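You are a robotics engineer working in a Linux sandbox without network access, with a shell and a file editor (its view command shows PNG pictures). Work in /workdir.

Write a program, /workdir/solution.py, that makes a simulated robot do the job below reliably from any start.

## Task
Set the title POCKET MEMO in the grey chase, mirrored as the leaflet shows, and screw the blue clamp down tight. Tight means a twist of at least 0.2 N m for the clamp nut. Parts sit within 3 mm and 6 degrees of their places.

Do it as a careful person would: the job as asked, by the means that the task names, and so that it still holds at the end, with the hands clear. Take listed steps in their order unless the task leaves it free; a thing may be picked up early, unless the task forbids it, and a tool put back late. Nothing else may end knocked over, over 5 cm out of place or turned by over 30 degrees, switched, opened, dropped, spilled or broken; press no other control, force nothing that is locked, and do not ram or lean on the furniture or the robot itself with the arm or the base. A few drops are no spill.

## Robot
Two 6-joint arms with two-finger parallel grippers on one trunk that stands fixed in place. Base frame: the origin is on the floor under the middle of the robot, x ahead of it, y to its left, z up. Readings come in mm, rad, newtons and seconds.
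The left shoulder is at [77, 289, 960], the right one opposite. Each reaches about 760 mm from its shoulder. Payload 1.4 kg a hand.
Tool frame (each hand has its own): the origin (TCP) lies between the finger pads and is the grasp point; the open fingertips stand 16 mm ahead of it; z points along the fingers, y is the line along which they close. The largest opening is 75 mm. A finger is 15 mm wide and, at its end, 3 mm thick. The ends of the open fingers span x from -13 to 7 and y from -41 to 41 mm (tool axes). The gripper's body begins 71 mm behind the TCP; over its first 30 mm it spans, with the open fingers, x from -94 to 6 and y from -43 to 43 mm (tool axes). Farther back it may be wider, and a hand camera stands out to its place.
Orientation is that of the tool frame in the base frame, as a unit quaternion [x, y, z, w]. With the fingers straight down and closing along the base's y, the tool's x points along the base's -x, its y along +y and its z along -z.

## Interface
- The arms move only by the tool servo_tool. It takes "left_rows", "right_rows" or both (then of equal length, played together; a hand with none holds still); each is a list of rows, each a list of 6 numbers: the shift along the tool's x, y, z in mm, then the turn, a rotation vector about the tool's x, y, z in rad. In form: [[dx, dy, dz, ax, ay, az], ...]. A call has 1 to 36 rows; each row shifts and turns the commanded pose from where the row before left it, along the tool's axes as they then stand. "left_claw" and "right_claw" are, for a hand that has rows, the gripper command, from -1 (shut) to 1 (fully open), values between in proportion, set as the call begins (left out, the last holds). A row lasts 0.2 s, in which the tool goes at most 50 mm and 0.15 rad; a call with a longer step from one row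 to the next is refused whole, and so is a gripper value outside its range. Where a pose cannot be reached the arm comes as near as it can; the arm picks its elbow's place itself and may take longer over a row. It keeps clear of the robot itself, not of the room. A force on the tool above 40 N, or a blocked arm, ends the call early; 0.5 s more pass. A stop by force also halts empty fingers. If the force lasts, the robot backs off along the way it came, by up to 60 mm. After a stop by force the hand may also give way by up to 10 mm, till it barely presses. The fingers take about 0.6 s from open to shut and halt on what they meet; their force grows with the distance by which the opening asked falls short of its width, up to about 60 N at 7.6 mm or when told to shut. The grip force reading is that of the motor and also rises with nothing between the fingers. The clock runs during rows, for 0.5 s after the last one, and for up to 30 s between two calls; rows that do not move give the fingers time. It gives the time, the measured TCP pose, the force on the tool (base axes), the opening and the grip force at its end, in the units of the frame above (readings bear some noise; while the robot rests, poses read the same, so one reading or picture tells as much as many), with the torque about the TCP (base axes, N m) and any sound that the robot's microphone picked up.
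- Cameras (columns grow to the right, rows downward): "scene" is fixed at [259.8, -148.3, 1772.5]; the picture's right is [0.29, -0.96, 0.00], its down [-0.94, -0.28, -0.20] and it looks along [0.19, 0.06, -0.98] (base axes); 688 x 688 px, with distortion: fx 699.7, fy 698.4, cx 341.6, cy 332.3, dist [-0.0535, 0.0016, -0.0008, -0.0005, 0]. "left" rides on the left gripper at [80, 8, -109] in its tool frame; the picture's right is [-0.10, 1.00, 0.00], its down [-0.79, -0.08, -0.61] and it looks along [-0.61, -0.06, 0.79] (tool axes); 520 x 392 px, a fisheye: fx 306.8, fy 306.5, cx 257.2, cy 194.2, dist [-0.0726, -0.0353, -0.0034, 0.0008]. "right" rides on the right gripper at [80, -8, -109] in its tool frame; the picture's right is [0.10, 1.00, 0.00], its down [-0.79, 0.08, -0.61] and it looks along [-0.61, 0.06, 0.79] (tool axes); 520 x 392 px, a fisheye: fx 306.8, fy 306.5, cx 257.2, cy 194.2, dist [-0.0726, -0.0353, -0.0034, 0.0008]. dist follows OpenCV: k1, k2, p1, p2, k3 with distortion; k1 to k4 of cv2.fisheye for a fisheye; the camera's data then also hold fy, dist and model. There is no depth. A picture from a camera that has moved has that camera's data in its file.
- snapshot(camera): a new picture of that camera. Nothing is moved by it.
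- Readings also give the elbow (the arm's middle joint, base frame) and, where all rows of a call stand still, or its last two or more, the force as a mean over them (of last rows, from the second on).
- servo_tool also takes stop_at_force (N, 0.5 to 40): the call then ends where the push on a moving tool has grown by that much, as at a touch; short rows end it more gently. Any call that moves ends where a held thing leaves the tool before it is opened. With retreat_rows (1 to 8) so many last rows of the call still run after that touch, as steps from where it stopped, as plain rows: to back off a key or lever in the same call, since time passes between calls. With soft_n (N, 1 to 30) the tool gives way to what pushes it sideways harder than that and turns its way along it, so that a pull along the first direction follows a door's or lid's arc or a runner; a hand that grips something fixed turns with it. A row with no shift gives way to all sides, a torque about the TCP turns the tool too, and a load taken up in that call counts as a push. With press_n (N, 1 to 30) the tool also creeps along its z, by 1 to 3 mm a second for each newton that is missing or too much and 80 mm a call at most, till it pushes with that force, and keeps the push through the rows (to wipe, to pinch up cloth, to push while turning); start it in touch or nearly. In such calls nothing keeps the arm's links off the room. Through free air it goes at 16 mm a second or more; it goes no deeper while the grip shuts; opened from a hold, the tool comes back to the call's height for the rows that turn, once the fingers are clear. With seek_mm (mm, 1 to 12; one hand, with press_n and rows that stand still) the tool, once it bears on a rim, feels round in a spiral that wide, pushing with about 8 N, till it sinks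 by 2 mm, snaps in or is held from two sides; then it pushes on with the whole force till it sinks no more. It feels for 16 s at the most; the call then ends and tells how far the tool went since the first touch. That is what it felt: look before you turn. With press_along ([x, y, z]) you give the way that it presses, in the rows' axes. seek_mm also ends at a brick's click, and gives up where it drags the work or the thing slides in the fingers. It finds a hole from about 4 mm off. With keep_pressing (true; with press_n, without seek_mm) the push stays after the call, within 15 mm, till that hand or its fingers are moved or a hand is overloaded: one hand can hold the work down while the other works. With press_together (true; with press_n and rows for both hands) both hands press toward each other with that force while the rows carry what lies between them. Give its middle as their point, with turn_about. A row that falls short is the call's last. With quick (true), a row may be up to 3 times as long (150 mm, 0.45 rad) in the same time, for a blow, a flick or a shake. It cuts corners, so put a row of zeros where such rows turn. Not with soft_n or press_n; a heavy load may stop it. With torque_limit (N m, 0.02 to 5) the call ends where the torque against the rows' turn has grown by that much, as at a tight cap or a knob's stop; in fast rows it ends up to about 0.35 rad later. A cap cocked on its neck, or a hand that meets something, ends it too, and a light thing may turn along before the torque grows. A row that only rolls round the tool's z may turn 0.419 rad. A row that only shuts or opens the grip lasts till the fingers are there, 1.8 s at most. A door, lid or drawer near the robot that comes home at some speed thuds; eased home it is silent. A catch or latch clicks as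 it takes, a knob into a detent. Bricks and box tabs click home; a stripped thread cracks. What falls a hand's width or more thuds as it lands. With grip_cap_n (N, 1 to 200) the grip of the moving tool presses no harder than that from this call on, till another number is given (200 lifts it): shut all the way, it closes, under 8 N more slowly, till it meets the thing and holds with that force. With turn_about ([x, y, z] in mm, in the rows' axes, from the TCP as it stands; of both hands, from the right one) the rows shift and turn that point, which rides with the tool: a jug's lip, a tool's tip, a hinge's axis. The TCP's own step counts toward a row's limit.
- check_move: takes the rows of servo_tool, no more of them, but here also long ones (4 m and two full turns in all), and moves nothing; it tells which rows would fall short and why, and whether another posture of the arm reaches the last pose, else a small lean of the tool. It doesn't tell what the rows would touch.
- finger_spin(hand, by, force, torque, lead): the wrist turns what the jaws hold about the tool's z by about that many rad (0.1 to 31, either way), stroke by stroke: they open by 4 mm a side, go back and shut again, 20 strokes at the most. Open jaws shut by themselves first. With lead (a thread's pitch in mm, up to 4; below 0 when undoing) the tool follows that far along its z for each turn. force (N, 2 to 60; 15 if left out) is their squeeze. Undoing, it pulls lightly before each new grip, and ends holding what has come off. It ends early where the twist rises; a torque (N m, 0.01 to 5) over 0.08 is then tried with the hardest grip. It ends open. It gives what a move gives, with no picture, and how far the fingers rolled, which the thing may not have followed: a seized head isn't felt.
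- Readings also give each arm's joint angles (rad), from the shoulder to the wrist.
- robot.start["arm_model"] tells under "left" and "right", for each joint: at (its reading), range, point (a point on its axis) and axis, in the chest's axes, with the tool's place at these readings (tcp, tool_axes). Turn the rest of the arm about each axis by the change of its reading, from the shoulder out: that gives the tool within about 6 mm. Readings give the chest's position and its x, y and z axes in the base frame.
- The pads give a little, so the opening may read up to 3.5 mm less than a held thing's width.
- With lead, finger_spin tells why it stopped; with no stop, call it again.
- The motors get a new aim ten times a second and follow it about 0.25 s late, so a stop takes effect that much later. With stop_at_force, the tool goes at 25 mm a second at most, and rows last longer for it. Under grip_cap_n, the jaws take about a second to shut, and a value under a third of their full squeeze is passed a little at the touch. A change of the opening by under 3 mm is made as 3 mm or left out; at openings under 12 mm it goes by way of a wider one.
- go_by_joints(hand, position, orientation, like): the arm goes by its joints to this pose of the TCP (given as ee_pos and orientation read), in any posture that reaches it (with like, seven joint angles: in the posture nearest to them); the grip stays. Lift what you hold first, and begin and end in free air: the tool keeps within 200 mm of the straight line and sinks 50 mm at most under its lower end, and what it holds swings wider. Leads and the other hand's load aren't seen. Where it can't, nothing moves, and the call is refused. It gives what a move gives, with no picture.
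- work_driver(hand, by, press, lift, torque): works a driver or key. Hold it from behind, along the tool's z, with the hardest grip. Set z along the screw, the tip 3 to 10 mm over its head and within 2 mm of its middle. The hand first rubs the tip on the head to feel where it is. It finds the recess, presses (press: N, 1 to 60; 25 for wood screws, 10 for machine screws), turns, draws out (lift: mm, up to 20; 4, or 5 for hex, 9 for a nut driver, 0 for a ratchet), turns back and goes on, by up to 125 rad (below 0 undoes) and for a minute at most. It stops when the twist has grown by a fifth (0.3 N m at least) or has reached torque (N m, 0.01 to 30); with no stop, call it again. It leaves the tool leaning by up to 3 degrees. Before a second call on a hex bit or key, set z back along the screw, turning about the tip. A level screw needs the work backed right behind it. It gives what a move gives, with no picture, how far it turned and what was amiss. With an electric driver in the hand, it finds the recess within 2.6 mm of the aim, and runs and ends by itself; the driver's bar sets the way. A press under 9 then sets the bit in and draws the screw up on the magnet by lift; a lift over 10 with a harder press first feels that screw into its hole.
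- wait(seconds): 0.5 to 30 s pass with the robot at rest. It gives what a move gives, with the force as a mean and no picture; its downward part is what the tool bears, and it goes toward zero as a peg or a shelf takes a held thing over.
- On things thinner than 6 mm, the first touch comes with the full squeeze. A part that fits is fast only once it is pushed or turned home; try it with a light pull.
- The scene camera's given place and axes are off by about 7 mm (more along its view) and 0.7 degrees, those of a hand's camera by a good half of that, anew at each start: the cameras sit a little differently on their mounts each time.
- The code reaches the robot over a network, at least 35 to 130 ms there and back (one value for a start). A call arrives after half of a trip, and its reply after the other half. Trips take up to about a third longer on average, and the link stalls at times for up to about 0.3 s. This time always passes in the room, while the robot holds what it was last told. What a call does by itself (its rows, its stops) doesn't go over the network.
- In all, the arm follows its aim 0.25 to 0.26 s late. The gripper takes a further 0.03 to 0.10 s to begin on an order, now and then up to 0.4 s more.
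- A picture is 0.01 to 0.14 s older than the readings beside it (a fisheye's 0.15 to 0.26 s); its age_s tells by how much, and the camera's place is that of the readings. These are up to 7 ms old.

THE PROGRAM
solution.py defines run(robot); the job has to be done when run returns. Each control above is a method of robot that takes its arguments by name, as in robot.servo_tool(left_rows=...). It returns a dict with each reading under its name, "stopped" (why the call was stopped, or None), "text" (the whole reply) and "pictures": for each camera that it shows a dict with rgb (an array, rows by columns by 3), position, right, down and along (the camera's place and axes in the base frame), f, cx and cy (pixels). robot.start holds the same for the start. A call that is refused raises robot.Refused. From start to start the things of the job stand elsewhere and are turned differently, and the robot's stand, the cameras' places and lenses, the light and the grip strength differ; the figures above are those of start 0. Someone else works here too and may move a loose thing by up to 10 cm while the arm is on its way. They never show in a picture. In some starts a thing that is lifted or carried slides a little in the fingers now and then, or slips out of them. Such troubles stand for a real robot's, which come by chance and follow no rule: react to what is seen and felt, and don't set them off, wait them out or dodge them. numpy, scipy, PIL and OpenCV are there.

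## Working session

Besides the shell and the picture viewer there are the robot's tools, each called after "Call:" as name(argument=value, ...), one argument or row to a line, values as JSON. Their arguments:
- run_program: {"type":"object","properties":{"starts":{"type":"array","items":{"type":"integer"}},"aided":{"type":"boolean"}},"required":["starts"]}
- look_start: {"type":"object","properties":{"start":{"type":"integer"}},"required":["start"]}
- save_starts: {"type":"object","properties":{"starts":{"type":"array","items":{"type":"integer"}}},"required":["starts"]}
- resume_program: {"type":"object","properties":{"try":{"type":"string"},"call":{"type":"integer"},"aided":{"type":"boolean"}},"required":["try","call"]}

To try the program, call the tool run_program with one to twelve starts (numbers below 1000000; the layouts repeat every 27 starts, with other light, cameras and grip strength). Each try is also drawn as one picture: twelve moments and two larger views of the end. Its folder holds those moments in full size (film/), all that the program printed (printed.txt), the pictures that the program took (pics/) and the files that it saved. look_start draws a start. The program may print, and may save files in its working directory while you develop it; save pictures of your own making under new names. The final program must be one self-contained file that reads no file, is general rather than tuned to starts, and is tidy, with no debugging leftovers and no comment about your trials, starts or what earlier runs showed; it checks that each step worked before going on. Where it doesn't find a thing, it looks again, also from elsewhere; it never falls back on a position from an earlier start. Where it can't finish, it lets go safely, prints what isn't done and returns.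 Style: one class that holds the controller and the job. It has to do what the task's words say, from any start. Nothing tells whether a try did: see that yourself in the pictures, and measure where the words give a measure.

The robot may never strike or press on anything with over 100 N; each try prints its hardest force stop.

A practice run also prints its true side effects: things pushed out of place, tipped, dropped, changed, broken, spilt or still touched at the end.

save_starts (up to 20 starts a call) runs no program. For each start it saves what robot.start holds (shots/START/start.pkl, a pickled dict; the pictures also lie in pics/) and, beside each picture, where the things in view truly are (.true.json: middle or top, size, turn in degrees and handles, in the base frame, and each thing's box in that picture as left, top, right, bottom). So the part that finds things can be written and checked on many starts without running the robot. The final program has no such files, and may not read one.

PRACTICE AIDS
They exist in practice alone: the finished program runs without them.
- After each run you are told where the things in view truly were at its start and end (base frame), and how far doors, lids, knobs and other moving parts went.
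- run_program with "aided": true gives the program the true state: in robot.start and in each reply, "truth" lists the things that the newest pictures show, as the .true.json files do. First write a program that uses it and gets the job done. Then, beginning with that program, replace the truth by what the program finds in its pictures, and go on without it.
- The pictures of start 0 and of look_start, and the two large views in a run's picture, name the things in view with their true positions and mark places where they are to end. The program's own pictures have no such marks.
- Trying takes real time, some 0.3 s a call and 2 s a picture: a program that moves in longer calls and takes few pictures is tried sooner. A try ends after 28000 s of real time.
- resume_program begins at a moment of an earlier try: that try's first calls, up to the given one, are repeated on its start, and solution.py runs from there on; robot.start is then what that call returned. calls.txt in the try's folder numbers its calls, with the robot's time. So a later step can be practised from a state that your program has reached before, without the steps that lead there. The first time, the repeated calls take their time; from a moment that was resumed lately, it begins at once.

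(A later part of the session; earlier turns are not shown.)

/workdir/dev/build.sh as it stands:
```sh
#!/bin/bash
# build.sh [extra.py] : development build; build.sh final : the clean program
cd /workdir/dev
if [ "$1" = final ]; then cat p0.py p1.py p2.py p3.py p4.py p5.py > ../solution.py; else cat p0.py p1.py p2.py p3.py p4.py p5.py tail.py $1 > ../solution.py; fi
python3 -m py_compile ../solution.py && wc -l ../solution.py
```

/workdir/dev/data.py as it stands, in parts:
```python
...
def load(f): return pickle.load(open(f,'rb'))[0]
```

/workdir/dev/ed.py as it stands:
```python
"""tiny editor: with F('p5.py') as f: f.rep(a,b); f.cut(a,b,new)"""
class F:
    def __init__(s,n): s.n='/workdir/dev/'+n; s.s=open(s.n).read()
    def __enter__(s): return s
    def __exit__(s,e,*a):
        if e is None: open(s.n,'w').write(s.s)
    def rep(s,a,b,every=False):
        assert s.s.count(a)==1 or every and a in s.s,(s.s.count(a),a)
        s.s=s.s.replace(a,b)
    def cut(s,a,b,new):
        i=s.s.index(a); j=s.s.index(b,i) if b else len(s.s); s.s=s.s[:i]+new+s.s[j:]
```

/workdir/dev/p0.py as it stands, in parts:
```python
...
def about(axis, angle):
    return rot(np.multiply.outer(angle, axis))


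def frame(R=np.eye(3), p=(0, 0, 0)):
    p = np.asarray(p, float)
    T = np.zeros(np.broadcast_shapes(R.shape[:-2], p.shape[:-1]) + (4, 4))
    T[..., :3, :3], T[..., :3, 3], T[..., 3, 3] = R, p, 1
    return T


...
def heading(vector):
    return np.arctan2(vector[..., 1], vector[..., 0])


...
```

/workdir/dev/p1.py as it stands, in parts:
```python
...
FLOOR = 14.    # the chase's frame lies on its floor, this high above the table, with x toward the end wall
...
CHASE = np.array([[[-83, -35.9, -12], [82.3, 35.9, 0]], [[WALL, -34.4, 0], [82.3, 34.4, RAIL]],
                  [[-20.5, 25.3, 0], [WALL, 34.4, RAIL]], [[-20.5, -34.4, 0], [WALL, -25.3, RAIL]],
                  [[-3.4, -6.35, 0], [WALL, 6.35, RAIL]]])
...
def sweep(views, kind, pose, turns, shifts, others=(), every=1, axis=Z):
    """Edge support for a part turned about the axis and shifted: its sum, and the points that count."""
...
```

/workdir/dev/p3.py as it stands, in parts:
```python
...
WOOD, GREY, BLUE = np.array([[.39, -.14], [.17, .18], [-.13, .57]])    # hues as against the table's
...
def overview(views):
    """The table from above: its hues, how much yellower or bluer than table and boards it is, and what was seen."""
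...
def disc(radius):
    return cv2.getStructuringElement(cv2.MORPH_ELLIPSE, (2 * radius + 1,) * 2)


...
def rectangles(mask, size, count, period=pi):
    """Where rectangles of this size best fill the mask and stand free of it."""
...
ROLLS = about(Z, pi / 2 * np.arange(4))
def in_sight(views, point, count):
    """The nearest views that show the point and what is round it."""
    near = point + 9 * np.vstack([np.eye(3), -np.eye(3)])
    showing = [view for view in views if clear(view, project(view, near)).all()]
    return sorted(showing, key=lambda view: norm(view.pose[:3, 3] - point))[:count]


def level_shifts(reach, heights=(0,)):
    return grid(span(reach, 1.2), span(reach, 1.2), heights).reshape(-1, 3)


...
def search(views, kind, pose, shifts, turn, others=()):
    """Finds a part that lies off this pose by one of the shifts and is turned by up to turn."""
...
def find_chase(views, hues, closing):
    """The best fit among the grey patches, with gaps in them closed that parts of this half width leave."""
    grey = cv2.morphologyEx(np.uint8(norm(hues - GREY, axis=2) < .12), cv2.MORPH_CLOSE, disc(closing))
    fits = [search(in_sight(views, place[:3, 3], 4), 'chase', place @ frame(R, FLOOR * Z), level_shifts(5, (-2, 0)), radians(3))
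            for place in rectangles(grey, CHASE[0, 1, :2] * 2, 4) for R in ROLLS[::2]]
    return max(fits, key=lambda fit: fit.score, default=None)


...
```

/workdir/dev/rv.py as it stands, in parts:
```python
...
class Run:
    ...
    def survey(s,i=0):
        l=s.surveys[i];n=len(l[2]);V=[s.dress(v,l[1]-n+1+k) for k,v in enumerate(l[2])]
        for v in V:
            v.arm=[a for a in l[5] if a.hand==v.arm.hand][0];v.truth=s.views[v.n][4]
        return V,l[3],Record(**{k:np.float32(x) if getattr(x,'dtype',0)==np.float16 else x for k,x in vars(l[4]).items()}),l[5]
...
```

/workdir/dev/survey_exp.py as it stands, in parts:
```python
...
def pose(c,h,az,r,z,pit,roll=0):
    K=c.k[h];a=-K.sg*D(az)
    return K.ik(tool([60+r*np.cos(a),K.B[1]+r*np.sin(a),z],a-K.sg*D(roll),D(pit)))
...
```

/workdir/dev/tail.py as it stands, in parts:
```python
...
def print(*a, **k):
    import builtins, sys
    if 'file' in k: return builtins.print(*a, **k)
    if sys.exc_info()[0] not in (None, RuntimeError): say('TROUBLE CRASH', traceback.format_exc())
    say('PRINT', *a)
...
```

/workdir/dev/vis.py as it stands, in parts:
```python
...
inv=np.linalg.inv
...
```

```bash
cd /workdir/dev; cat p0.py
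```

```text
"""Sets the title POCKET MEMO in the chase and screws the clamp down.

Lengths are in mm, angles in rad, poses are 4 x 4 matrices in the base frame.
"""
from types import SimpleNamespace as Record

import cv2
import numpy as np
from numpy import pi, radians
from numpy.linalg import inv, norm
from scipy import ndimage
from scipy.spatial.transform import Rotation

# ---------------------------------------------------------------- geometry

X, Y, Z = np.eye(3)


def rot(vector):
    """Rotation matrices of one or many rotation vectors."""
    vector = np.asarray(vector, float)
    return Rotation.from_rotvec(vector.reshape(-1, 3)).as_matrix().reshape(vector.shape + (3,))


def about(axis, angle):
    return rot(np.multiply.outer(angle, axis))


def frame(R=np.eye(3), p=(0, 0, 0)):
    p = np.asarray(p, float)
    T = np.zeros(np.broadcast_shapes(R.shape[:-2], p.shape[:-1]) + (4, 4))
    T[..., :3, :3], T[..., :3, 3], T[..., 3, 3] = R, p, 1
    return T


def carry(T, points):
    """Points of a frame, given in its parent; many frames give many sets of points."""
    return np.asarray(points) @ np.swapaxes(T[..., :3, :3], -1, -2) + (T[..., None, :3, 3] if T.ndim > 2 else T[:3, 3])


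def nudged(T, step):
    """The pose shifted, and turned about its own origin, along the parent's axes."""
    step = np.asarray(step, float)
    return frame(rot(step[..., 3:]) @ T[..., :3, :3], T[..., :3, 3] + step[..., :3])


def between(A, B):
    """The step that nudges A to B."""
    R = B[..., :3, :3] @ np.swapaxes(A[..., :3, :3], -1, -2)
    turn = Rotation.from_matrix(R.reshape(-1, 3, 3)).as_rotvec().reshape(R.shape[:-1])
    return np.concatenate([B[..., :3, 3] - A[..., :3, 3], turn], -1)


def shifted(T, shift):
    return frame(T[..., :3, :3], T[..., :3, 3] + shift)


def heading(vector):
    return np.arctan2(vector[..., 1], vector[..., 0])


def wrapped(angle, period=2 * pi):
    return (angle + period / 2) % period - period / 2


def grid(*axes):
    return np.stack(np.meshgrid(*axes, indexing='ij'), -1).astype(float)


def span(half, step):
    return np.arange(-round(half / step), round(half / step) + 1) * step


# ---------------------------------------------------------------- the arms

SIDE = {'left': 1, 'right': -1}
SHOULDER = {hand: np.array([60., 300 * side, 960]) for hand, side in SIDE.items()}
UPPER_ARM, FOREARM, ELBOW_BEND, WRIST, TCP = 264, 252.24, .2401, 74, np.array([44, 0, 166.25])
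DOWN = np.diag([-1., 1, -1])
LOWEST = np.array([-2.5, -1.53, .27, -1.53, -1.53, -2.055])
HIGHEST = np.array([2.5, 2.05, 3.05, 1.53, 1.53, 2.055])
STIFFNESS = np.array([80, 80, 80, 10, 10, 10]) * 1e3    # N mm / rad
FRICTION = np.array([6, 22, 16, 10, 8, 10]) * 1e-3      # how far a joint trails its command
LAG = np.array([0, 0, 0, .45, .45, .45])                # rows by which the wrist follows later than the arm
PLAY = np.array([2.2, 0, 0, 0, 1.8, 2.8]) * 1e-3        # lost at each change of direction, unseen by the readings
SLACK = np.array([1.6, 1.5, 1.2, 2.7, 1.7, 2.2]) * 1e-3  # what remains unknown of a joint in any one posture
FINGER = np.array([[5.5, 2.5, 16], [-8, 2.5, 16], [6.5, 7, -13], [-28, 7, -13], [6.5, 23, -51], [-62, 23, -51],
                   [6.5, 23, -70], [-94, 23, -70]])     # outer corners of a finger's cross sections
HULL = np.vstack([FINGER + 37.5 * Y, (FINGER + 37.5 * Y) * (1, -1, 1), [103, 0, -124], [80, 0, -107]])    # camera last
PLATE, POST = np.array([96, -98]), 95    # from a shoulder: front and top of the plate under it, and its own radius


def wrist_place(q):
    """The wrist from the shoulder, for the joints: swing, shoulder, elbow, wrist pitch, wrist yaw, roll."""
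    angles = np.cumsum(q[..., 1:4], -1) - (0, ELBOW_BEND, 0)
    out, up = 20 + np.sin(angles) @ (UPPER_ARM, FOREARM, WRIST), np.cos(angles) @ (UPPER_ARM, FOREARM, WRIST)
    return np.stack([out * np.cos(q[..., 0]), out * np.sin(q[..., 0]), up], -1)


def forward(hand, q):
    R = about(Z, q[..., 0]) @ about(Y, q[..., 1:4].sum(-1) - pi) @ about(X, q[..., 4]) @ about(Z, q[..., 5]) @ DOWN
    return frame(R, SHOULDER[hand] + wrist_place(q) + R @ TCP)


def inverse(hand, T):
    """Joints for a tool pose; out of reach the elbow comes out beyond its limit."""
    R = T[..., :3, :3]
    wrist = T[..., :3, 3] - R @ TCP - SHOULDER[hand]
    swing = heading(wrist)
    M = about(Z, -swing) @ R @ DOWN
    tilt = pi + np.arctan2(M[..., 0, 2], M[..., 2, 2])
    out = norm(wrist[..., :2], axis=-1) - 20 - WRIST * np.sin(tilt)
    up = wrist[..., 2] - WRIST * np.cos(tilt)
    cosine = (out ** 2 + up ** 2 - UPPER_ARM ** 2 - FOREARM ** 2) / (2 * UPPER_ARM * FOREARM)
    bend = np.arccos(np.clip(cosine, -1, 1))
    shoulder = np.arctan2(out, up) - np.arctan2(FOREARM * np.sin(bend), UPPER_ARM + FOREARM * np.cos(bend))
    elbow = bend + ELBOW_BEND - np.maximum(cosine - 1, 0)
    return np.stack([swing, shoulder, elbow, tilt - shoulder - elbow, -np.arcsin(np.clip(M[..., 1, 2], -1, 1)),
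                     np.arctan2(M[..., 1, 0], M[..., 1, 1])], -1)


def clearance(q):
    """How far the hand stays from the robot's body."""
    points = carry(forward('left', q), HULL) - SHOULDER['left']
    beyond = points[..., ::2] - PLATE
    plate = norm(np.maximum(beyond, 0), axis=-1) + np.minimum(beyond.max(-1), 0)
    return np.minimum(plate.min(-1) - 10, norm(points[..., -1, :2], axis=-1) - POST)


def leeway(q):
    """How far the joints stay from their limits, the elbow from straight and the hand from the body."""
    bend = q[..., 2] - ELBOW_BEND
    return np.minimum.reduce([np.minimum(q - LOWEST, HIGHEST - q)[..., [0, 1, 3, 4, 5]].min(-1),
                              .3 * bend * np.maximum(bend, .3) - .1 * (bend < 0), (clearance(q) - 6) / 150])


def drag(q):
    """How the joints' friction grows with the weight that they bear."""
    return np.array([1, norm(wrist_place(q)[:2]) / 400, 1, 1 + abs(np.sin(q[1:4].sum())), 1, 1])


def jacobian(hand, q):
    q = q[..., None, :]
    return np.swapaxes(between(forward(hand, q), forward(hand, q + 1e-4 * np.eye(6))), -1, -2) / 1e-4


def tool_axes(yaw, pitch=0.):
    """Fingers down, the camera behind them as seen along yaw; pitch swings the fingertips ahead."""
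    return about(Z, yaw) @ about(Y, -np.asarray(pitch)) @ DOWN


# ---------------------------------------------------------------- the parts

TABLE, BOARD = 740., 8.
DEPTH, TYPE_HEIGHT, RELIEF, STROKE, CAP = 17., 23., 1.9, 2.6, 6.5
NICK = -6.    # the height of the groove in the side that a letter's foot points to, from its middle
WIDTH = dict(P=12, O=14, C=13, K=13, E=12, T=12, M=16, R=12, F=11, spacer=9)


def arc(x, y, radius, start, end):
    return [(x + radius * np.cos(a), y + radius * np.sin(a)) for a in radians(np.linspace(start, end, 17))]


GLYPHS = dict(  # half width and strokes of the mirrored faces
    P=(5.3, [[(4, -7), (4, 7)], [(4, 5.2)] + arc(-1.05, 2.25, 2.95, 90, 270) + [(4, -.7)]]),
    O=(6.5, [arc(0, 0, 5.2, 0, 360)]),
    C=(5.6, [arc(-.9, 0, 5.2, -125, 125)]),
    K=(6.2, [[(4.8, -7), (4.8, 7)], [(3.8, -1.3), (-5, 7)], [(.5, 1), (-5.6, -7)]]),
    E=(5.15, [[(3.85, -7), (3.85, 7)], [(4, 5.2), (-6, 5.2)], [(4, 0), (-2.9, 0)], [(4, -5.2), (-6, -5.2)]]),
    T=(5.5, [[(0, -7), (0, 5)], [(-6, 5.2), (6, 5.2)]]),
    M=(7.3, [[(-6, -7), (-6, 7)], [(6, -7), (6, 7)], [(-5.6, 7), (0, -3.2), (5.6, 7)]]),
    R=(5.5, [[(4.2, -7), (4.2, 7)], [(4, 5.2)] + arc(-1.25, 2.25, 2.95, 90, 270) + [(4, -.7)],
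             [(-.6, -1), (-4.6, -7)]]),
    F=(4.85, [[(3.55, -7), (3.55, 7)], [(4, 5.2), (-6, 5.2)], [(4, -.2), (-2.7, -.2)]]))


def glyph_image(letter, scale=10):
    """The glyph on a 24 mm square, indexed by x and y."""
    half, strokes = GLYPHS[letter]
    image = np.zeros((24 * scale + 1,) * 2, np.uint8)
    for stroke in strokes:
        corners = np.round((np.array(stroke)[:, ::-1] + 12) * scale).astype(np.int32)
        cv2.polylines(image, [corners], False, 1, round(STROKE * scale) - 1)
    return image * (abs(grid(*[span(12, 1 / scale)] * 2)) <= (half, CAP)).all(-1).astype(np.float32)


def glyph_bank(yaws):
    """Sample points, and for each letter and yaw the weights and the normalised pattern there."""
    points = grid(span(10, 1), span(10, 1), [0]).reshape(-1, 3)
    points = points[norm(points, axis=1) < 10.1]
    local = (points @ about(Z, yaws))[..., :2]
    weights, patterns = [], []
    for letter in GLYPHS:
        image = cv2.GaussianBlur(glyph_image(letter), (0, 0), 7)
        pattern = ndimage.map_coordinates(image, np.moveaxis((local + 12) * 10, -1, 0), order=1)
        weight = np.clip((np.array([WIDTH[letter], DEPTH]) / 2 + .3 - abs(local)).min(-1), .04, 1)
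        weight /= weight.sum(1, keepdims=True)
        pattern -= (weight * pattern).sum(1, keepdims=True)
        weights.append(weight)
        patterns.append(weight * pattern / np.sqrt((weight * pattern ** 2).sum(1, keepdims=True)))
    return Record(points=points, yaws=yaws, weights=np.float32(weights), patterns=np.float32(patterns))


BANK = glyph_bank(radians(np.arange(0, 360, 7.5)))


def glyph_match(samples):
    """Correlation and contrast of sampled brightness with every letter at every yaw."""
    weights, patterns = (a.reshape(-1, a.shape[-1]).T for a in (BANK.weights, BANK.patterns))
    samples = samples - samples.mean(-1, keepdims=True)
    spread = np.sqrt(np.maximum(samples ** 2 @ weights - (samples @ weights) ** 2, 0) + 4)
    shape = samples.shape[:-1] + BANK.weights.shape[:2]
    return (samples @ patterns / spread).reshape(shape), spread.reshape(shape)


# ---------------------------------------------------------------- pictures

CORNER, CELLS = np.array([170., -640.]), (600, 1280)   # the mapped part of the table, 1 mm a cell


def lens(view, angle):
    k, square = view.dist, angle * angle
    return angle * (1 + square * (k[0] + square * (k[1] + square * (k[2] + square * k[3]))))


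def project(view, points, T=None):
    """Pixels of points given in the base frame, or in the frame T."""
    points = carry(inv(view.pose) if T is None else inv(view.pose) @ T, points)
    radius = np.hypot(points[..., 0], points[..., 1]) + 1e-9
    scale = lens(view, np.minimum(np.arctan2(radius, points[..., 2]), 1.25)) / radius
    return points[..., :2] * scale[..., None] * view.focal + view.centre


def sample(image, pixels, border=cv2.BORDER_REPLICATE):
    places = np.float32(pixels).reshape(-1, pixels.shape[-2], 2)
    return cv2.remap(image, places, None, cv2.INTER_LINEAR, borderMode=border).reshape(pixels.shape[:-1] + image.shape[2:])


def clear(view, pixels):
    """Whether these pixels show the room, not the fingers or the picture's rim."""
    return sample(view.free, pixels, cv2.BORDER_CONSTANT) > .5


def in_the_open(view, points, margin):
    """Whether the boards and the clutter leave these points in sight, by this margin."""
    if view.ground is None:
        return True
    rays = view.pose[:3, 3] - points
    ways = points + rays / norm(rays, axis=1, keepdims=True) * np.geomspace(1.5, 35, 9)[:, None, None]
    return (ways[..., 2] - margin > TABLE + np.minimum(lookup(view.ground.height, ways), 20)).all(0)


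def free_pixels(view, tool, opening, margin):
    """Mask of what the hand leaves open; tool is the tool's pose in the base frame."""
    rows, columns = view.rgb.shape[:2]
    hidden = np.zeros((rows, columns), np.uint8)
    for side in (1, -1):
        for i in (0, 2, 4):
            outer = FINGER[i:i + 4]
            corners = (np.vstack([outer, outer * (1, 0, 1)]) + Y * opening / 2) * (1, side, 1)
            cv2.fillConvexPoly(hidden, cv2.convexHull(np.int32(project(view, corners, tool).round())), 1)
    hidden[int(view.centre[1] + .26 * view.focal[1]):] = 1
    hidden = cv2.dilate(hidden, cv2.getStructuringElement(cv2.MORPH_ELLIPSE, (2 * margin + 1,) * 2))
    inside = norm((grid(range(rows), range(columns))[..., ::-1] - view.centre) / view.focal, axis=-1) < .86
    return np.float32(np.pad((inside & (hidden == 0))[2:-2, 2:-2], 2))


def hide(view, thing):
    """Leaves a part out of all further fits in the view."""
    for box in SHAPES[thing.kind].boxes:
        outer = project(view, corners(box + [[-1.5], [1.5]]), thing.pose)
        cv2.fillConvexPoly(view.free, cv2.convexHull(np.int32(outer.round())), 0)
    view.field = None


def from_above(view, height):
    """The picture laid flat on a level plane, and how many pixels fall on a mm there."""
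    points = grid(*[CORNER[i] + np.arange(1.5, CELLS[i], 4) for i in (0, 1)], [height])[:, :, 0]
    ray = view.pose[:3, 3] - points
    detail = view.focal[0] * ray[..., 2] / (ray ** 2).sum(-1)
    pixels, detail = (cv2.resize(np.float32(a), CELLS[::-1]) for a in (project(view, points), detail))
    return sample(view.rgb, pixels), detail * clear(view, pixels)


def peaks(image, gap, least, most):
    """Cells of the strongest local maxima, one of each tie."""
    image = image + np.linspace(0, 1e-6, image.size).reshape(image.shape)
    cells = np.argwhere((image > least) & (image >= cv2.dilate(image, np.ones((gap, gap)))))
    return cells[np.argsort(-image[tuple(cells.T)])[:most]]


def read_letters(view, height):
    """The glyphs that face up at about this height, each as its letter, its pose from the camera and a score."""
    picture, detail = from_above(view, height)
    red = np.float32(picture[..., 0])
    strokes = cv2.morphologyEx(cv2.GaussianBlur(red, (0, 0), .6), cv2.MORPH_TOPHAT, np.ones((5, 5)))
    gaps = cv2.morphologyEx(cv2.GaussianBlur(red, (0, 0), .6), cv2.MORPH_BLACKHAT, np.ones((9, 9)))
    usable = cv2.erode(detail, np.ones((13, 13))) > .5
    busy = np.sqrt(cv2.GaussianBlur(strokes, (0, 0), 4) * cv2.GaussianBlur(gaps, (0, 0), 4)) * usable
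    found = []
    offsets = grid(span(4, 1), span(4, 1)).reshape(-1, 2)
    for cell in peaks(busy, 11, 5, 40):
        scores, _ = glyph_match(sample(red, (cell + offsets[:, None] + BANK.points[:, :2])[..., ::-1]))
        if scores.max() < .55:
            continue
        cells = cell + offsets[scores.max((1, 2)).argmax()] + offsets / 4
        scores, spread = glyph_match(sample(red, (cells[:, None] + BANK.points[:, :2])[..., ::-1]))
        best = place, letter, yaw = np.unravel_index(scores.argmax(), scores.shape)
        if scores[best] > .7 and spread[best] > 8:
            pose = frame(about(Z, BANK.yaws[yaw]), [*(CORNER + cells[place]), height])
            found.append(Record(kind=list(GLYPHS)[letter], local=inv(view.pose) @ pose, score=scores[best], view=view))
    return found
```

```bash
cd /workdir/dev; cat tsurvey.py; ./d 029 7 | head -12; cat rv.py | head -60
```

```text
"""re-runs the finders on logged first surveys: tsurvey.py run..."""
from rv import *
import time
def kind_of(u):
    w=u['name'].split();return w[1].upper() if w[0]=='letter' else w[1]
for name in sys.argv[1:]:
    t0=time.time()
    d=glob.glob('/workdir/runs/'+name)[-1]
    if os.path.exists(d+'/ov.pkl') and int(name[:3])<16: V,_,tr,_=pickle.load(open(d+'/ov.pkl','rb'))
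    else:
        V=Run(d).survey(0)[0];tr=list({(u['name'],tuple(u['centre'])):u for v in V for u in v.truth if 'centre' in u and u['name'].split()[0] in('letter','type','line','clamp') and 'board' not in u['name']}.values())
    for v in V: v.ground=None
    model_chase([]);s=Typesetter.__new__(Typesetter);s.things,s.chase,s.phantoms=[],None,[];s.find_all(V,[]);out=''
    for t in s.things:
        c=[u for u in tr if norm(np.array(u['centre'][:2])-t.pose[:2,3])<10]
        if not c: out+=' ?%s%s'%(t.kind,t.pose[:2,3].round());continue
        u=c[0];tr=[x for x in tr if x not in c];up=np.degrees(np.arccos(t.pose[2,2]));dy=wrapped(np.degrees(heading(t.pose[:3,0]))-u['yaw'],180 if t.kind in('O','spacer') else 360)
        if t.kind!=kind_of(u) or abs(up-u['tilt'])>10 or (u['tilt']<5 and t.kind!='nut' and abs(dy)>6): out+=' [%s t%d->%s t%d]'%(kind_of(u),u['tilt'],t.kind,up)
    print(name,'%.0fs'%(time.time()-t0),len(s.things),out,'MISS',[kind_of(u) for u in tr],flush=True)
53 p024 find_all call 58
53 p024 carry_chase lift 43 to (235.5 49.4 772.6 y-55.0 t21.0)
53 p024 take chase right (535.0 -63.1 753.0 y-4.5 t0.2) tool (539.1 -63.4 772.6 y175.5 t21.0) open 25 cost 8.0 call 58
94 p025 track chase 0.45/330 (535.0 -62.5 752.8 y-4.6 t0.2) T:cha [ 0. -1.5 2.2] y-5 t0
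96 p025 glide miss [3.1 1.3 1.1|0.2 -0.6 -0.1]
97 p026 track chase 0.32/272 (534.8 -63.5 753.3 y-4.5 t0.8) T:cha [ 0.2 -0.5 1.7] y-5 t0
99 p026 glide miss [-1.1 -0.5 0.2|-0.1 0.2 0.1]
101 p026 glide miss [1.0 0.1 1.6|0.1 -0.2 -0.1]
102 p027 track chase 0.36/271 (535.1 -63.8 753.3 y-4.7 t0.7) T:cha [-0.1 -0.2 1.7] y-5 t0
108 p027 glide miss [-0.9 0.1 6.4|0.1 -0.4 0.2] load 13.5
109 p027 glide miss [-1.6 -1.0 2.1|-0.1 -0.1 0.0] load 14.9
122 p027 glide miss [-2.1 -5.0 -7.9|-1.2 0.7 -0.1] load 15.4
"""offline access to a dev run: R=Run('011_start108'); R.view(n) ; python rv.py run n n n [-z zoom] [-f]"""
import sys,glob,pickle,os,re
for _p in ('p0','p1','p2','p3','p4','p5'):
    exec(compile(open(f'/workdir/dev/{_p}.py').read(),_p,'exec'))
from vis import big,dots
model_chase([])
np.set_printoptions(precision=2,suppress=True,linewidth=200)
class Run:
    def __init__(s,name):
        s.dir=glob.glob('/workdir/runs/'+name+'*')[-1] if not name.startswith('/') else name
        s.log=pickle.load(open(s.dir+'/log.pkl','rb'))
        s.files=sorted([f for f in glob.glob(s.dir+'/pics/*.png') if not os.path.basename(f).startswith('000_')],key=lambda f:int(os.path.basename(f).split('_')[0]))
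        s.views={l[1]:l for l in s.log if l[0]=='view'}
        s.fits={}
        for l in s.log:
            if l[0]=='fit': s.fits.setdefault(l[1],[]).append(l[2])
        s.surveys=[l for l in s.log if l[0]=='survey']
    def dress(s,v,n):
        v.rgb=np.ascontiguousarray(cv2.imread(s.files[n-1])[:,:,::-1]);v.tone=toned(v.rgb);v.field=None;v.n=n;v.ground=None
        v.free=np.ones(v.rgb.shape[:2],np.float32);v.tool=v.pose@inv(v.arm.mount);v.free=free_pixels(v,v.tool,v.arm.opening,3);return v
    def view(s,n):
        v=s.dress(Record(**vars(s.views[n][2])),n);v.things=s.views[n][3];v.truth=s.views[n][4]
        S=[l for l in s.surveys if l[1]<n]
        if S: v.ground=Record(**{k:np.float32(x) if getattr(x,'dtype',0)==np.float16 else x for k,x in vars(S[-1][4]).items()})
        return v
    def survey(s,i=0):
        l=s.surveys[i];n=len(l[2]);V=[s.dress(v,l[1]-n+1+k) for k,v in enumerate(l[2])]
        for v in V:
            v.arm=[a for a in l[5] if a.hand==v.arm.hand][0];v.truth=s.views[v.n][4]
        return V,l[3],Record(**{k:np.float32(x) if getattr(x,'dtype',0)==np.float16 else x for k,x in vars(l[4]).items()}),l[5]
def crop(v,fits,k=3,size=130,centre=None,show=True,label=''):
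    im=big(v.rgb,k)
    for f,col in zip(fits,[(0,0,255),(0,255,0),(255,0,0),(255,255,0)]*4):
        if show: dots(im,edges_in_view(v,f.kind,f.pose)[1],k,col)
    if size:
        c=project(v,(fits[0].pose[:3,3] if centre is None else centre)[None])[0] if fits or centre is not None else np.array([260,170])
        x,y=np.clip(c-size/2,0,(520-size,392-size)).astype(int)*k
        im=im[y:y+size*k,x:x+size*k].copy()
    cv2.putText(im,label,(3,14),0,.5,(255,255,255),1,cv2.LINE_AA);return im
def sheet(ims,cols,name):
    ims=ims+[0*ims[0]]*(-len(ims)%cols)
    cv2.imwrite('/workdir/v/'+name+'.png',np.vstack([np.hstack(ims[i:i+cols]) for i in range(0,len(ims),cols)]))
if __name__=='__main__':
    import argparse
    a=argparse.ArgumentParser();a.add_argument('run');a.add_argument('n',nargs='+',type=int);a.add_argument('-k',type=int,default=3);a.add_argument('-s',type=int,default=110);a.add_argument('-c',type=int,default=4);a.add_argument('-p',action='store_true');a=a.parse_args()
    R=Run(a.run);ims=[]
    for n in a.n:
        v=R.view(n);F=sorted(R.fits.get(n,[]),key=lambda f:f.kind=='chase');ims.append(crop(v,F,a.k,a.s,show=not a.p,label='%d %s'%(n,' '.join('%s %.2f'%(f.kind,f.score) for f in F))))
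    sheet(ims,min(a.c,len(ims)),'r')
```

```bash
cd /workdir/dev; cat p1.py
```

```text
# ---------------------------------------------------------------- edge models

def inside(boxes, points):
    return ((points[:, None] > boxes[:, 0]) & (points[:, None] < boxes[:, 1])).all(2).any(1)


def creases(boxes, step):
    """Rows of point, direction, two face normals and bright side, along the edges of joined boxes."""
    rows = []
    for low, high in boxes:
        for axis in range(3):
            along, u, v = np.roll(np.eye(3), -axis, 0)
            count = max(2, round((high - low) @ along / step))
            shares = grid((np.arange(count) + .5) / count, [0, 1], [0, 1]).reshape(-1, 3) @ [along, u, v]
            points = low + shares * (high - low)
            filled = sum(inside(boxes, points + .05 * (i * u + j * v)) for i in (-1, 1) for j in (-1, 1))
            rows += [np.r_[point, along, np.zeros(9)] for point in points[filled % 2 == 1]]
    return rows


def circle(centre, radius, step, top, side):
    """The same for a level circle, whose top and side faces look up or down, out or in."""
    outward = about(Z, np.linspace(0, 2 * pi, round(2 * pi * radius / step), endpoint=False)) @ X
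    return [np.r_[centre + radius * out, np.cross(Z, out), top * Z, side * out if side else top * Z, 0, 0, 0]
            for out in outward]


def outline(letter, height):
    """The same for a glyph."""
    image = glyph_image(letter)
    slope = np.stack(np.gradient(cv2.GaussianBlur(image, (0, 0), 4)) + (0 * image,), -1)
    rows = []
    for contour in cv2.findContours(np.uint8(image), cv2.RETR_LIST, cv2.CHAIN_APPROX_NONE)[0]:
        for j, i in contour[::13, 0]:
            inward = slope[i, j] / norm(slope[i, j])
            rows.append(np.r_[i / 10 - 12, j / 10 - 12, height, np.cross(Z, inward), Z, Z, inward])
    return rows


def shape(boxes, rows):
    boxes, rows = np.array(boxes, float), np.array(rows)
    bounds = np.array([boxes[:, 0].min(0), boxes[:, 1].max(0)])
    return Record(boxes=boxes, bounds=bounds, high=bounds[1], rows=rows, points=rows[:, :3],
                  along=rows[:, 3:6], faces=rows[:, 6:12].reshape(-1, 2, 3), bright=rows[:, 12:])


def block_shape(width, height, relief, letter=None):
    half = np.array([width, DEPTH - .2, height]) / 2
    body = np.array([[-half, half - relief * Z]])
    model = shape(body, creases(body, 2) + (outline(letter, height / 2) if letter else []))
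    model.bounds[1] = half
    return model


FLOOR = 14.    # the chase's frame lies on its floor, this high above the table, with x toward the end wall
RAIL, WALL, SLOT, STUD = 12., 71.1, 15.8, np.array([-56.5, 0, 16])
CHASE = np.array([[[-83, -35.9, -12], [82.3, 35.9, 0]], [[WALL, -34.4, 0], [82.3, 34.4, RAIL]],
                  [[-20.5, 25.3, 0], [WALL, 34.4, RAIL]], [[-20.5, -34.4, 0], [WALL, -25.3, RAIL]],
                  [[-3.4, -6.35, 0], [WALL, 6.35, RAIL]]])
CLAMP = np.array([[[20, -24, -10], [32, 24, 10]], [[-32, -13.9, -10], [20, 13.9, -5.3]]])
BOARDS = np.array([[[-77, -75, 0], [77, 75, BOARD]], [[-78, 75, 0], [78, 80, 12]], [[-78, -80, 0], [78, -75, 12]]])
HOLE = np.array([-18., 0, -5.3])
NUT_RADIUS, NUT_HEIGHT = 12.75, 13.


def nut_shape():
    """A knurled disc on a low collar, which stays hidden."""
    halves, top = np.array([[12, 4, 0], [9, 9, 0], [4, 12, 0]]) + Z * NUT_HEIGHT / 2, Z * NUT_HEIGHT / 2
    model = shape(np.stack([3 * Z - halves, halves], 1), circle(top, NUT_RADIUS, 2, 1, 1)
                  + circle(3 * Z - top, NUT_RADIUS, 2, -1, 1) + circle(top, 3.1, 1.5, 1, 0))
    model.bounds[0] = -model.high
    return model


def fingers_shape():
    """The outline of the open fingers as their camera sees it."""
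    lines = (((6.5, 2, 15), (6.5, 7, -13), Y, 14), ((6.5, 7, -13), (6.5, 20.3, -45), Y, 12),
             ((6.5, .2, 16), (-8, .2, 16), -Y, 4), ((-8, .2, 16), (-40, .2, -30), -Y, 14),
             ((6.5, .3, 13.8), (6.5, 1.5, 13.8), Z, 2))
    rows = [np.r_[point + 37.5 * Y, np.subtract(end, start) / norm(np.subtract(end, start)), np.zeros(6), bright]
            * np.tile((1, side, 1), 5) for side in (1, -1) for start, end, bright, count in lines
            for point in np.linspace(start, end, count + 2)[1:-1]]
    return shape([np.zeros((2, 3))], rows)


SHAPES = {letter: block_shape(WIDTH[letter], TYPE_HEIGHT, RELIEF, letter) for letter in GLYPHS}
SHAPES.update(spacer=block_shape(WIDTH['spacer'], 20, 0), block=block_shape(13, TYPE_HEIGHT, RELIEF), nut=nut_shape(),
              empty=shape([*CHASE, [[-78, -31, -FLOOR], [78, 31, -12]]], creases(CHASE, 3)),
              board=shape(BOARDS, creases(BOARDS, 7)), fingers=fingers_shape(),
              clamp=shape(CLAMP, creases(CLAMP, 2.5) + circle(HOLE, 3.3, 1.5, 1, 0)))


def model_chase(seated):
    """Brings the chase's model up to date with the parts in it, and that of its edges that run across."""
    parts = [(SHAPES['empty'], 0 * Z)] + [(SHAPES[thing.kind], thing.seat[:3, 3]) for thing in seated if thing.kind != 'nut']
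    boxes = np.vstack([model.boxes + place for model, place in parts])
    rows = np.vstack([model.rows + np.pad(place, (0, 12)) for model, place in parts])
    SHAPES.update(chase=shape(boxes, rows), ends=shape(boxes, rows[abs(rows[:, 4]) > .7]))


def blocked(boxes, eye, points):
    """Whether the boxes hide the points from the eye."""
    rays = (points - eye)[:, None] + 1e-9
    near, far = (boxes[:, 0] + .2 - eye) / rays, (boxes[:, 1] - .2 - eye) / rays
    enter, leave = np.minimum(near, far).max(2), np.maximum(near, far).min(2)
    return ((enter < leave) & (enter < 1) & (leave > 0)).any(1)


def edges_in_view(view, kind, pose, others=()):
    """Which edge points of a part show, their pixels, the edges' normals there and their bright side."""
    model = SHAPES[kind]
    eye = carry(inv(pose), view.pose[:3, 3])
    rays = eye - model.points
    shown = (model.faces * rays[:, None]).sum(2).max(1) >= .25 * norm(rays, axis=1) * model.bright.any(1) * model.faces.any((1, 2))
    shown &= ~blocked(model.boxes, eye, model.points) & in_the_open(view, carry(pose, model.points), -1.5)
    for other in others:
        T = inv(other.pose) @ pose
        shown &= ~blocked(SHAPES[other.kind].boxes, carry(T, eye), carry(T, model.points))
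    pixels, ahead, lighter = project(view, model.points + .1 * np.stack([0 * model.along, model.along, model.bright]), pose)
    length = norm(ahead - pixels, axis=1)
    shown &= clear(view, pixels) & (length > .03)
    normals = (ahead - pixels)[shown, ::-1] * (-1, 1) / length[shown, None]
    return shown, pixels[shown], normals, np.sign(((lighter - pixels)[shown] * normals).sum(1))


def edge_field(view):
    """Edge strength, with the doubled direction of the gradient as its phase."""
    if view.field is None:
        smooth = cv2.GaussianBlur(view.tone, (0, 0), .7)
        gradient = (cv2.Sobel(smooth, cv2.CV_32F, 1, 0) + 1j * cv2.Sobel(smooth, cv2.CV_32F, 0, 1)) / 8
        doubled = (gradient ** 2).sum(2)
        field = doubled / (abs(doubled) + 50) * view.free
        field = np.float32(np.dstack([field.real, field.imag]))
        view.field = field - cv2.GaussianBlur(field, (0, 0), 4)
    return view.field


def sweep(views, kind, pose, turns, shifts, others=(), every=1, axis=Z):
    """Edge support for a part turned about the axis and shifted: its sum, and the points that count."""
    total, count = np.zeros((2, len(turns), len(shifts)))
    for view in views:
        for i, turn in enumerate(turns):
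            turned = nudged(pose, np.r_[0, 0, 0, turn * axis])
            shown, pixels, normals, _ = edges_in_view(view, kind, turned, others)
            if shown.sum() < 8:
                continue
            points = carry(turned, SHAPES[kind].points[shown][::every])
            pixels, normals = pixels[::every], normals[::every]
            slopes = project(view, points + np.eye(3)[:, None]) - pixels
            found = sample(edge_field(view), pixels + np.tensordot(shifts, slopes, 1), cv2.BORDER_CONSTANT)
            phase = np.stack([normals[:, 0] ** 2 - normals[:, 1] ** 2, 2 * normals.prod(1)], 1)
            total[i] += found.reshape(len(shifts), -1) @ np.float32(phase.ravel())
            count[i] += len(pixels)
    return total, count


def nearest_edges(view, pixels, normals, bright, reach):
    """Offsets along the normals to the likeliest edge, and its steepness."""
    steps = span(reach + 1, .5)
    places = pixels[:, None] + normals[:, None] * steps[:, None]
    profile = sum(sample(view.tone, places + (normals[:, None, ::-1] * (side, -side))) for side in (-1, 0, 1)) / 3
    change = profile[:, 2:] - profile[:, :-2]
    slope = np.where(bright[:, None] == 0, norm(change, axis=2), np.maximum(change.sum(2) * bright[:, None], 0) / 1.7)
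    before, at, after = slope[:, :-2], slope[:, 1:-1], slope[:, 2:]
    merit = np.sqrt(at) * ((at >= before) & (at >= after)) * np.exp(-(steps[2:-2] / reach) ** 2)
    best = np.arange(len(pixels)), merit.argmax(1)
    vertex = (before - after)[best] / np.minimum((before - 2 * at + after)[best], -1e-6) / 4
    return steps[2:-2][best[1]] + np.clip(vertex, -.5, .5), at[best] * (merit[best] > 0)


def misfit(mark, pose):
    """How far the marked edges lie from the part at this pose, and how that changes with a nudge."""
    points = carry(pose, mark.points)
    pixels = project(mark.view, points + np.array([0 * X, X, Y, Z])[:, None] * .1)
    push = ((pixels[1:] - pixels[0]) * mark.normals).sum(2).T / .1
    return ((mark.pixels - pixels[0]) * mark.normals).sum(1), np.hstack([push, np.cross(points - pose[:3, 3], push)])


def refine(views, kind, guess, spread, others=(), reaches=(3, 2, 2, 1.5)):
    """Fits a part's edges in the views; spread holds the likely nudges of the guess as its columns."""
    amounts, pose, marks = np.zeros(spread.shape[1]), guess, []
    for reach in reaches:
        marks = []
        for view in views:
            shown, pixels, normals, bright = edges_in_view(view, kind, pose, others)
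            if shown.sum() >= 12:
                offsets, slope = nearest_edges(view, pixels, normals, bright, reach)
                marks.append(Record(view=view, shown=shown, points=SHAPES[kind].points[shown], normals=normals,
                                    pixels=pixels + normals * offsets[:, None], strength=slope ** 2 / (slope ** 2 + 30)))
        if not marks:
            return Record(kind=kind, pose=guess, marks=[], score=0, count=0)
        linear, start = [misfit(mark, pose) for mark in marks], amounts
        for _ in range(4):
            matrix, vector = np.eye(len(amounts)), 0
            for mark, (gap, change) in zip(marks, linear):
                change = change @ spread
                mark.weights = mark.strength / (1 + ((gap - change @ (amounts - start)) / (.45 * reach)) ** 2) ** 2
                weighted = change.T * mark.weights * min(.7, 50 / (mark.weights.sum() + 1e-9))
                matrix, vector = matrix + weighted @ change, vector + weighted @ (gap + change @ start)
            amounts = np.linalg.solve(matrix, vector)
        pose = nudged(guess, spread @ amounts)
    weights = np.concatenate([mark.weights for mark in marks])
    return Record(kind=kind, pose=pose, marks=marks, score=weights.mean(), count=len(weights))


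def loose(across, height, tilt, turn):
    """The spread of a pose: mm across and in height, degrees of tilt and of turn."""
    return np.diag([across, across, height, *radians([tilt, tilt, turn])])


# ---------------------------------------------------------------- the hands' true places

# Likely size of an arm's errors: six joint zeros, two wrist flexes, the shoulder's place and lean.
ERRORS = np.array([.003, .003, .003, .04, .025, .03, .009, .005, 2, 2, 2, .003, .003])


def true_tool(hand, q, errors):
    """Where the tool truly is when the joints stand at q."""
    tilt = q[..., 1:4].sum(-1)
    wrist = about(Z, q[..., 0]) @ about(Y, tilt - pi)
    weight = (np.cross(Z, forward(hand, q)[..., :3, :3] @ (TCP - (35, 0, 90)))[..., None, :] @ wrist)[..., 0, :]
    loads = np.stack([(weight[..., 1] + WRIST * np.sin(tilt)) / 150, weight[..., 0] / 80], -1)
    shoulder = (np.sin(q[..., 1]) + np.sin(q[..., 1] + q[..., 2] - ELBOW_BEND) + loads[..., 0] / 2) / 2
    q = q + errors[..., :6]
    q[..., 0] -= .26 * errors[..., 4]    # the readings are zeroed at the fingertips, so wrist errors come offset
    q[..., 1] += .011 * shoulder
    q[..., 2] += .0034
    q[..., 3:5] += (errors[..., 6:8] + (.024, .012)) * loads
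    place = SHOULDER[hand] + errors[..., 8:11] + 238 * errors[..., 3:4] * X - Z
    lean = rot((errors[..., 11:] - (0, .013)) @ np.eye(3)[:2])
    return frame(lean, place) @ shifted(forward(hand, q), -SHOULDER[hand])


def solve(arm, T):
    """The joints that truly bring the arm's tool to the pose; they are beyond their limits where none do."""
    q = inverse(arm.hand, T)
    for _ in range(4):
        q = np.clip(q, LOWEST, HIGHEST)
        q = inverse(arm.hand, T @ inv(true_tool(arm.hand, q, arm.errors)) @ forward(arm.hand, q))
    return q
```

```bash
cd /workdir/dev; cat > a.py <<'EOF'
from rv import *
R=Run('029_start7');V,things,g,arms=R.survey(0)
tr=list({(u['name'],tuple(u['centre'])):u for v in V for u in v.truth if 'centre' in u}.values())
for u in tr: print(u['name'],u['centre'],u['yaw'],u['tilt'])
hues,odd,seen=overview(V)
grey = cv2.morphologyEx(np.uint8(norm(hues - GREY, axis=2) < .12), cv2.MORPH_CLOSE, disc(0))
for place in rectangles(grey, CHASE[0, 1, :2] * 2, 4):
    print('place',place[:3,3],np.degrees(heading(place[:3,0])))
    for Q in ROLLS[::2]:
        f=search(in_sight(V, place[:3, 3], 4), 'chase', place @ frame(Q, FLOOR * Z), level_shifts(5, (-2, 0)), radians(3))
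        print('  ',f.score,f.count,f.pose[:3,3],np.degrees(heading(f.pose[:3,0])))
im=np.clip((hues[...,[0,1,1]]+.3)*255,0,255).astype(np.uint8);im[...,2]=grey*255
cv2.imwrite('/workdir/v/r.png',cv2.resize(im[250:500,450:720],None,fx=3,fy=3))
EOF
python3 a.py
```

```text
type chase [535.0, -64.0, 755.0] -5.0 0
letter p block [410.0, 46.0, 752.0] 141.0 0
letter o block [589.0, -143.0, 752.0] -90.0 0
letter c block [468.0, -226.0, 760.0] -117.0 0
letter k block [630.0, 117.0, 752.0] 84.0 0
letter e block [299.0, -50.0, 752.0] -71.0 0
letter t block [454.0, -169.0, 748.0] 8.0 90
type spacer [515.0, 113.0, 758.0] 25.0 0
letter m block [486.0, -141.0, 752.0] -101.0 0
letter e block [368.0, 45.0, 752.0] 50.0 0
letter m block [337.0, -208.0, 752.0] -168.0 0
letter o block [267.0, 114.0, 752.0] -38.0 0
type spacer [450.0, 43.0, 750.0] 1.0 0
line clamp [516.0, 35.0, 750.0] -7.0 0
clamp nut [364.0, -64.0, 746.0] 18.0 0Traceback (most recent call last):
  File "/workdir/dev/a.py", line 4, in <module>
    for u in tr: print(u['name'],u['centre'],u['yaw'],u['tilt'])
                                             ~^^^^^^^
KeyError: 'yaw'
```

```bash
cd /workdir/dev; sed -i "s/^for u in tr: print.*/for u in tr: print(u['name'],u['centre']) if 'block' in u['name'] else 0/" a.py; python3 a.py | tail -14
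```

```text
letter o block [267.0, 114.0, 752.0]
letter f block [467.0, -312.0, 760.0]
place [552.5 -61.5 740. ] 178.0
   0.3090981643825431 1935 [547.48 -64.4  752.55] 175.56407651243745
   0.4038252310383123 2083 [547.65 -64.39 752.61] -4.482352958890708
place [470.5 318.5 740. ] 178.0
   0.1728373951537531 1711 [466.1  315.92 751.42] 179.427399459605
   0.15963459720559744 1781 [466.1  316.31 752.29] -0.5459134212372689
place [404.5 496.5 740. ] 31.999999999999993
   0.2144329665458699 1178 [405.16 492.21 751.55] 32.55373946367907
   0.18948409085996012 1129 [411.98 496.04 751.36] -149.71787539993014
place [744.5 170.5 740. ] 4.0
   0.16563380411888357 2072 [746.26 177.08 755.64] 4.231074169490334
   0.17812552272516263 2004 [748.54 174.1  754.64] -178.68504618792565
```

View /workdir/v/r.png

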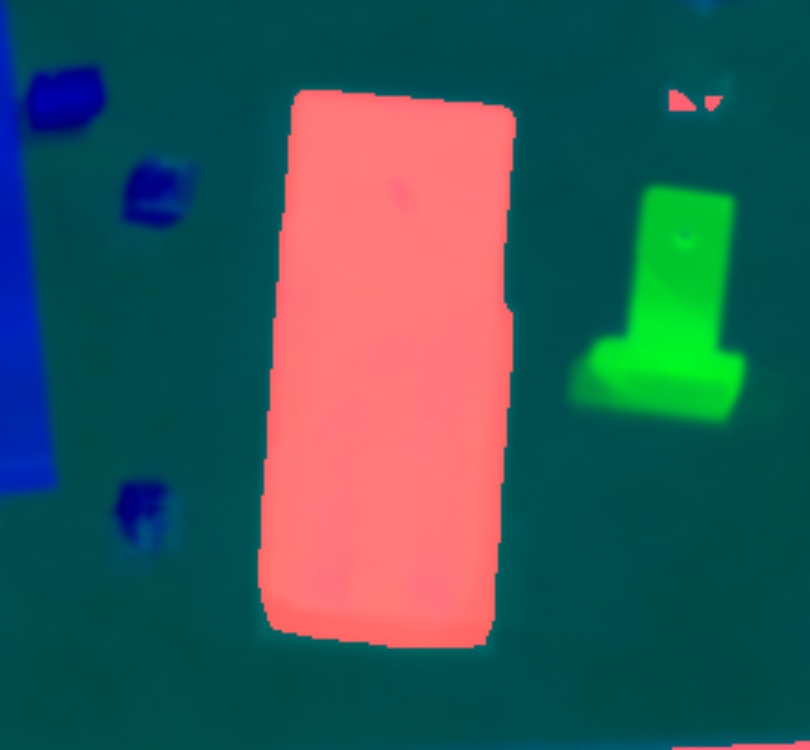

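```bash
cd /workdir/dev; cat > a.py <<'EOF'
from rv import *
import time
for name in sys.argv[1:]:
    d=glob.glob('/workdir/runs/'+name)[-1]
    if os.path.exists(d+'/ov.pkl') and int(name[:3])<16: V,_,tr,_=pickle.load(open(d+'/ov.pkl','rb'))
    else:
        V=Run(d).survey(0)[0];tr=list({(u['name'],tuple(u['centre'])):u for v in V for u in v.truth if 'centre' in u}.values())
    for v in V: v.ground=None
    c=[u for u in tr if 'chase' in u['name']][0]
    hues,odd,seen=overview(V)
    grey = np.uint8(norm(hues - GREY, axis=2) < .12)
    T=frame(about(Z,radians(c['yaw'])),[*c['centre'][:2],754])
    place=min(rectangles(grey, CHASE[0, 1, :2] * 2, 4),key=lambda p:norm(p[:3,3]-T[:3,3]))
    out='%s place off %s:'%(name,(inv(T)@place)[:2,3].round())
    place=frame(T[:3,:3],place[:3,3])
    for a in (-24,-12,0,12,24):
        f=search(in_sight(V, place[:3, 3], 4), 'chase', place @ frame(p=(a,0,FLOOR)), level_shifts(5, (-2, 0)), radians(3))
        e=sweep(in_sight(V, place[:3, 3], 4),'ends',f.pose,[0],np.zeros((1,3)))[0][0,0]
        out+=' %.0f:%.2f/%.0f'%((inv(T)@f.pose)[0,3],f.score,e)
    print(out,flush=True)
EOF
ls ../runs | grep -E "^(009|029)_" | xargs -P 2 -n 10 python3 a.py
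```

```text
009_start108 place off [-0.  2.]: -31:0.36/26 -11:0.43/18 1:0.54/122 14:0.41/5 22:0.38/4
009_start133 place off [-1. -1.]: -24:0.33/6 -12:0.40/35 -0:0.46/92 10:0.39/18 23:0.34/4
009_start111 place off [-0. -1.]: -30:0.36/18 -12:0.44/27 -1:0.54/103 16:0.39/-5 30:0.32/10
009_start134 place off [-2.  3.]: -33:0.32/3 -12:0.42/18 -1:0.54/125 10:0.43/20 28:0.37/3
009_start113 place off [-1. -2.]: -27:0.31/1 -11:0.38/25 -0:0.47/134 10:0.37/9 23:0.33/4
029_start0 place off [-1. -0.]: -31:0.36/27 -10:0.42/18 1:0.52/120 12:0.42/1 19:0.40/5
009_start115 place off [-1.  2.]: -23:0.37/4 -12:0.43/51 -0:0.50/144 11:0.38/7 27:0.33/8
029_start12 place off [0. 1.]: -19:0.32/20 -12:0.31/39 -1:0.39/155 10:0.30/15 23:0.26/10
009_start118 place off [ 1. -2.]: -28:0.23/1 -11:0.29/19 0:0.37/93 11:0.29/17 30:0.23/2
029_start15 place off [-2.  5.]: -33:0.31/-0 -13:0.39/30 -2:0.46/97 8:0.40/26 25:0.33/9
009_start120 place off [0. 1.]: -29:0.28/22 -12:0.34/34 -1:0.44/152 11:0.32/21 22:0.28/4
029_start22 place off [-2.  2.]: -26:0.32/29 -12:0.37/33 -1:0.49/120 10:0.37/14 21:0.32/3
009_start123 place off [-2.  3.]: -32:0.33/1 -13:0.43/36 -2:0.51/101 9:0.44/30 25:0.36/12
029_start25 place off [-1. -1.]: -24:0.28/7 -12:0.34/45 -1:0.39/104 10:0.32/14 25:0.29/6
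009_start125 place off [ 1. -3.]: -30:0.27/0 -12:0.32/14 1:0.43/136 12:0.33/22 25:0.28/8
009_start130 place off [-2.  2.]: -24:0.37/25 -12:0.42/41 -1:0.48/111 10:0.40/16 20:0.36/5
029_start3 place off [ 2. -0.]: -19:0.34/12 -12:0.36/12 -1:0.45/88 19:0.31/5 31:0.27/13
009_start132 place off [-0.  2.]: -22:0.35/-0 -11:0.41/20 -0:0.52/104 11:0.42/16 21:0.37/4
029_start6 place off [-1. -1.]: -23:0.33/20 -13:0.38/38 -2:0.46/126 8:0.35/14 23:0.30/13
029_start7 place off [17.  4.]: -0:0.56/169 0:0.56/169 13:0.40/12 30:0.34/13 42:0.31/16
```

```bash
cd /workdir/dev; cat > e.py <<'EOF'
from ed import F
with F('p3.py') as f:
    f.rep('''    fits = [search(in_sight(views, place[:3, 3], 4), 'chase', place @ frame(R, FLOOR * Z), level_shifts(5, (-2, 0)), radians(3))
            for place in rectangles(grey, CHASE[0, 1, :2] * 2, 4) for R in ROLLS[::2]]
''','''    poses = [place @ frame(R, (along, 0, FLOOR)) for place in rectangles(grey, CHASE[0, 1, :2] * 2, 3)
             for R in ROLLS[::2] for along in (-12, 0, 12)]
    fits = [search(in_sight(views, pose[:3, 3], 4), 'chase', pose, level_shifts(5, (-2, 0)), radians(3)) for pose in poses]
''')
EOF
python3 e.py; python3 tsurvey.py 029_start7; ./build.sh
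```

```text
029_start7 15s 17  ?R[489. 183.] [T t90->block t89] MISS []
2110 ../solution.py
```

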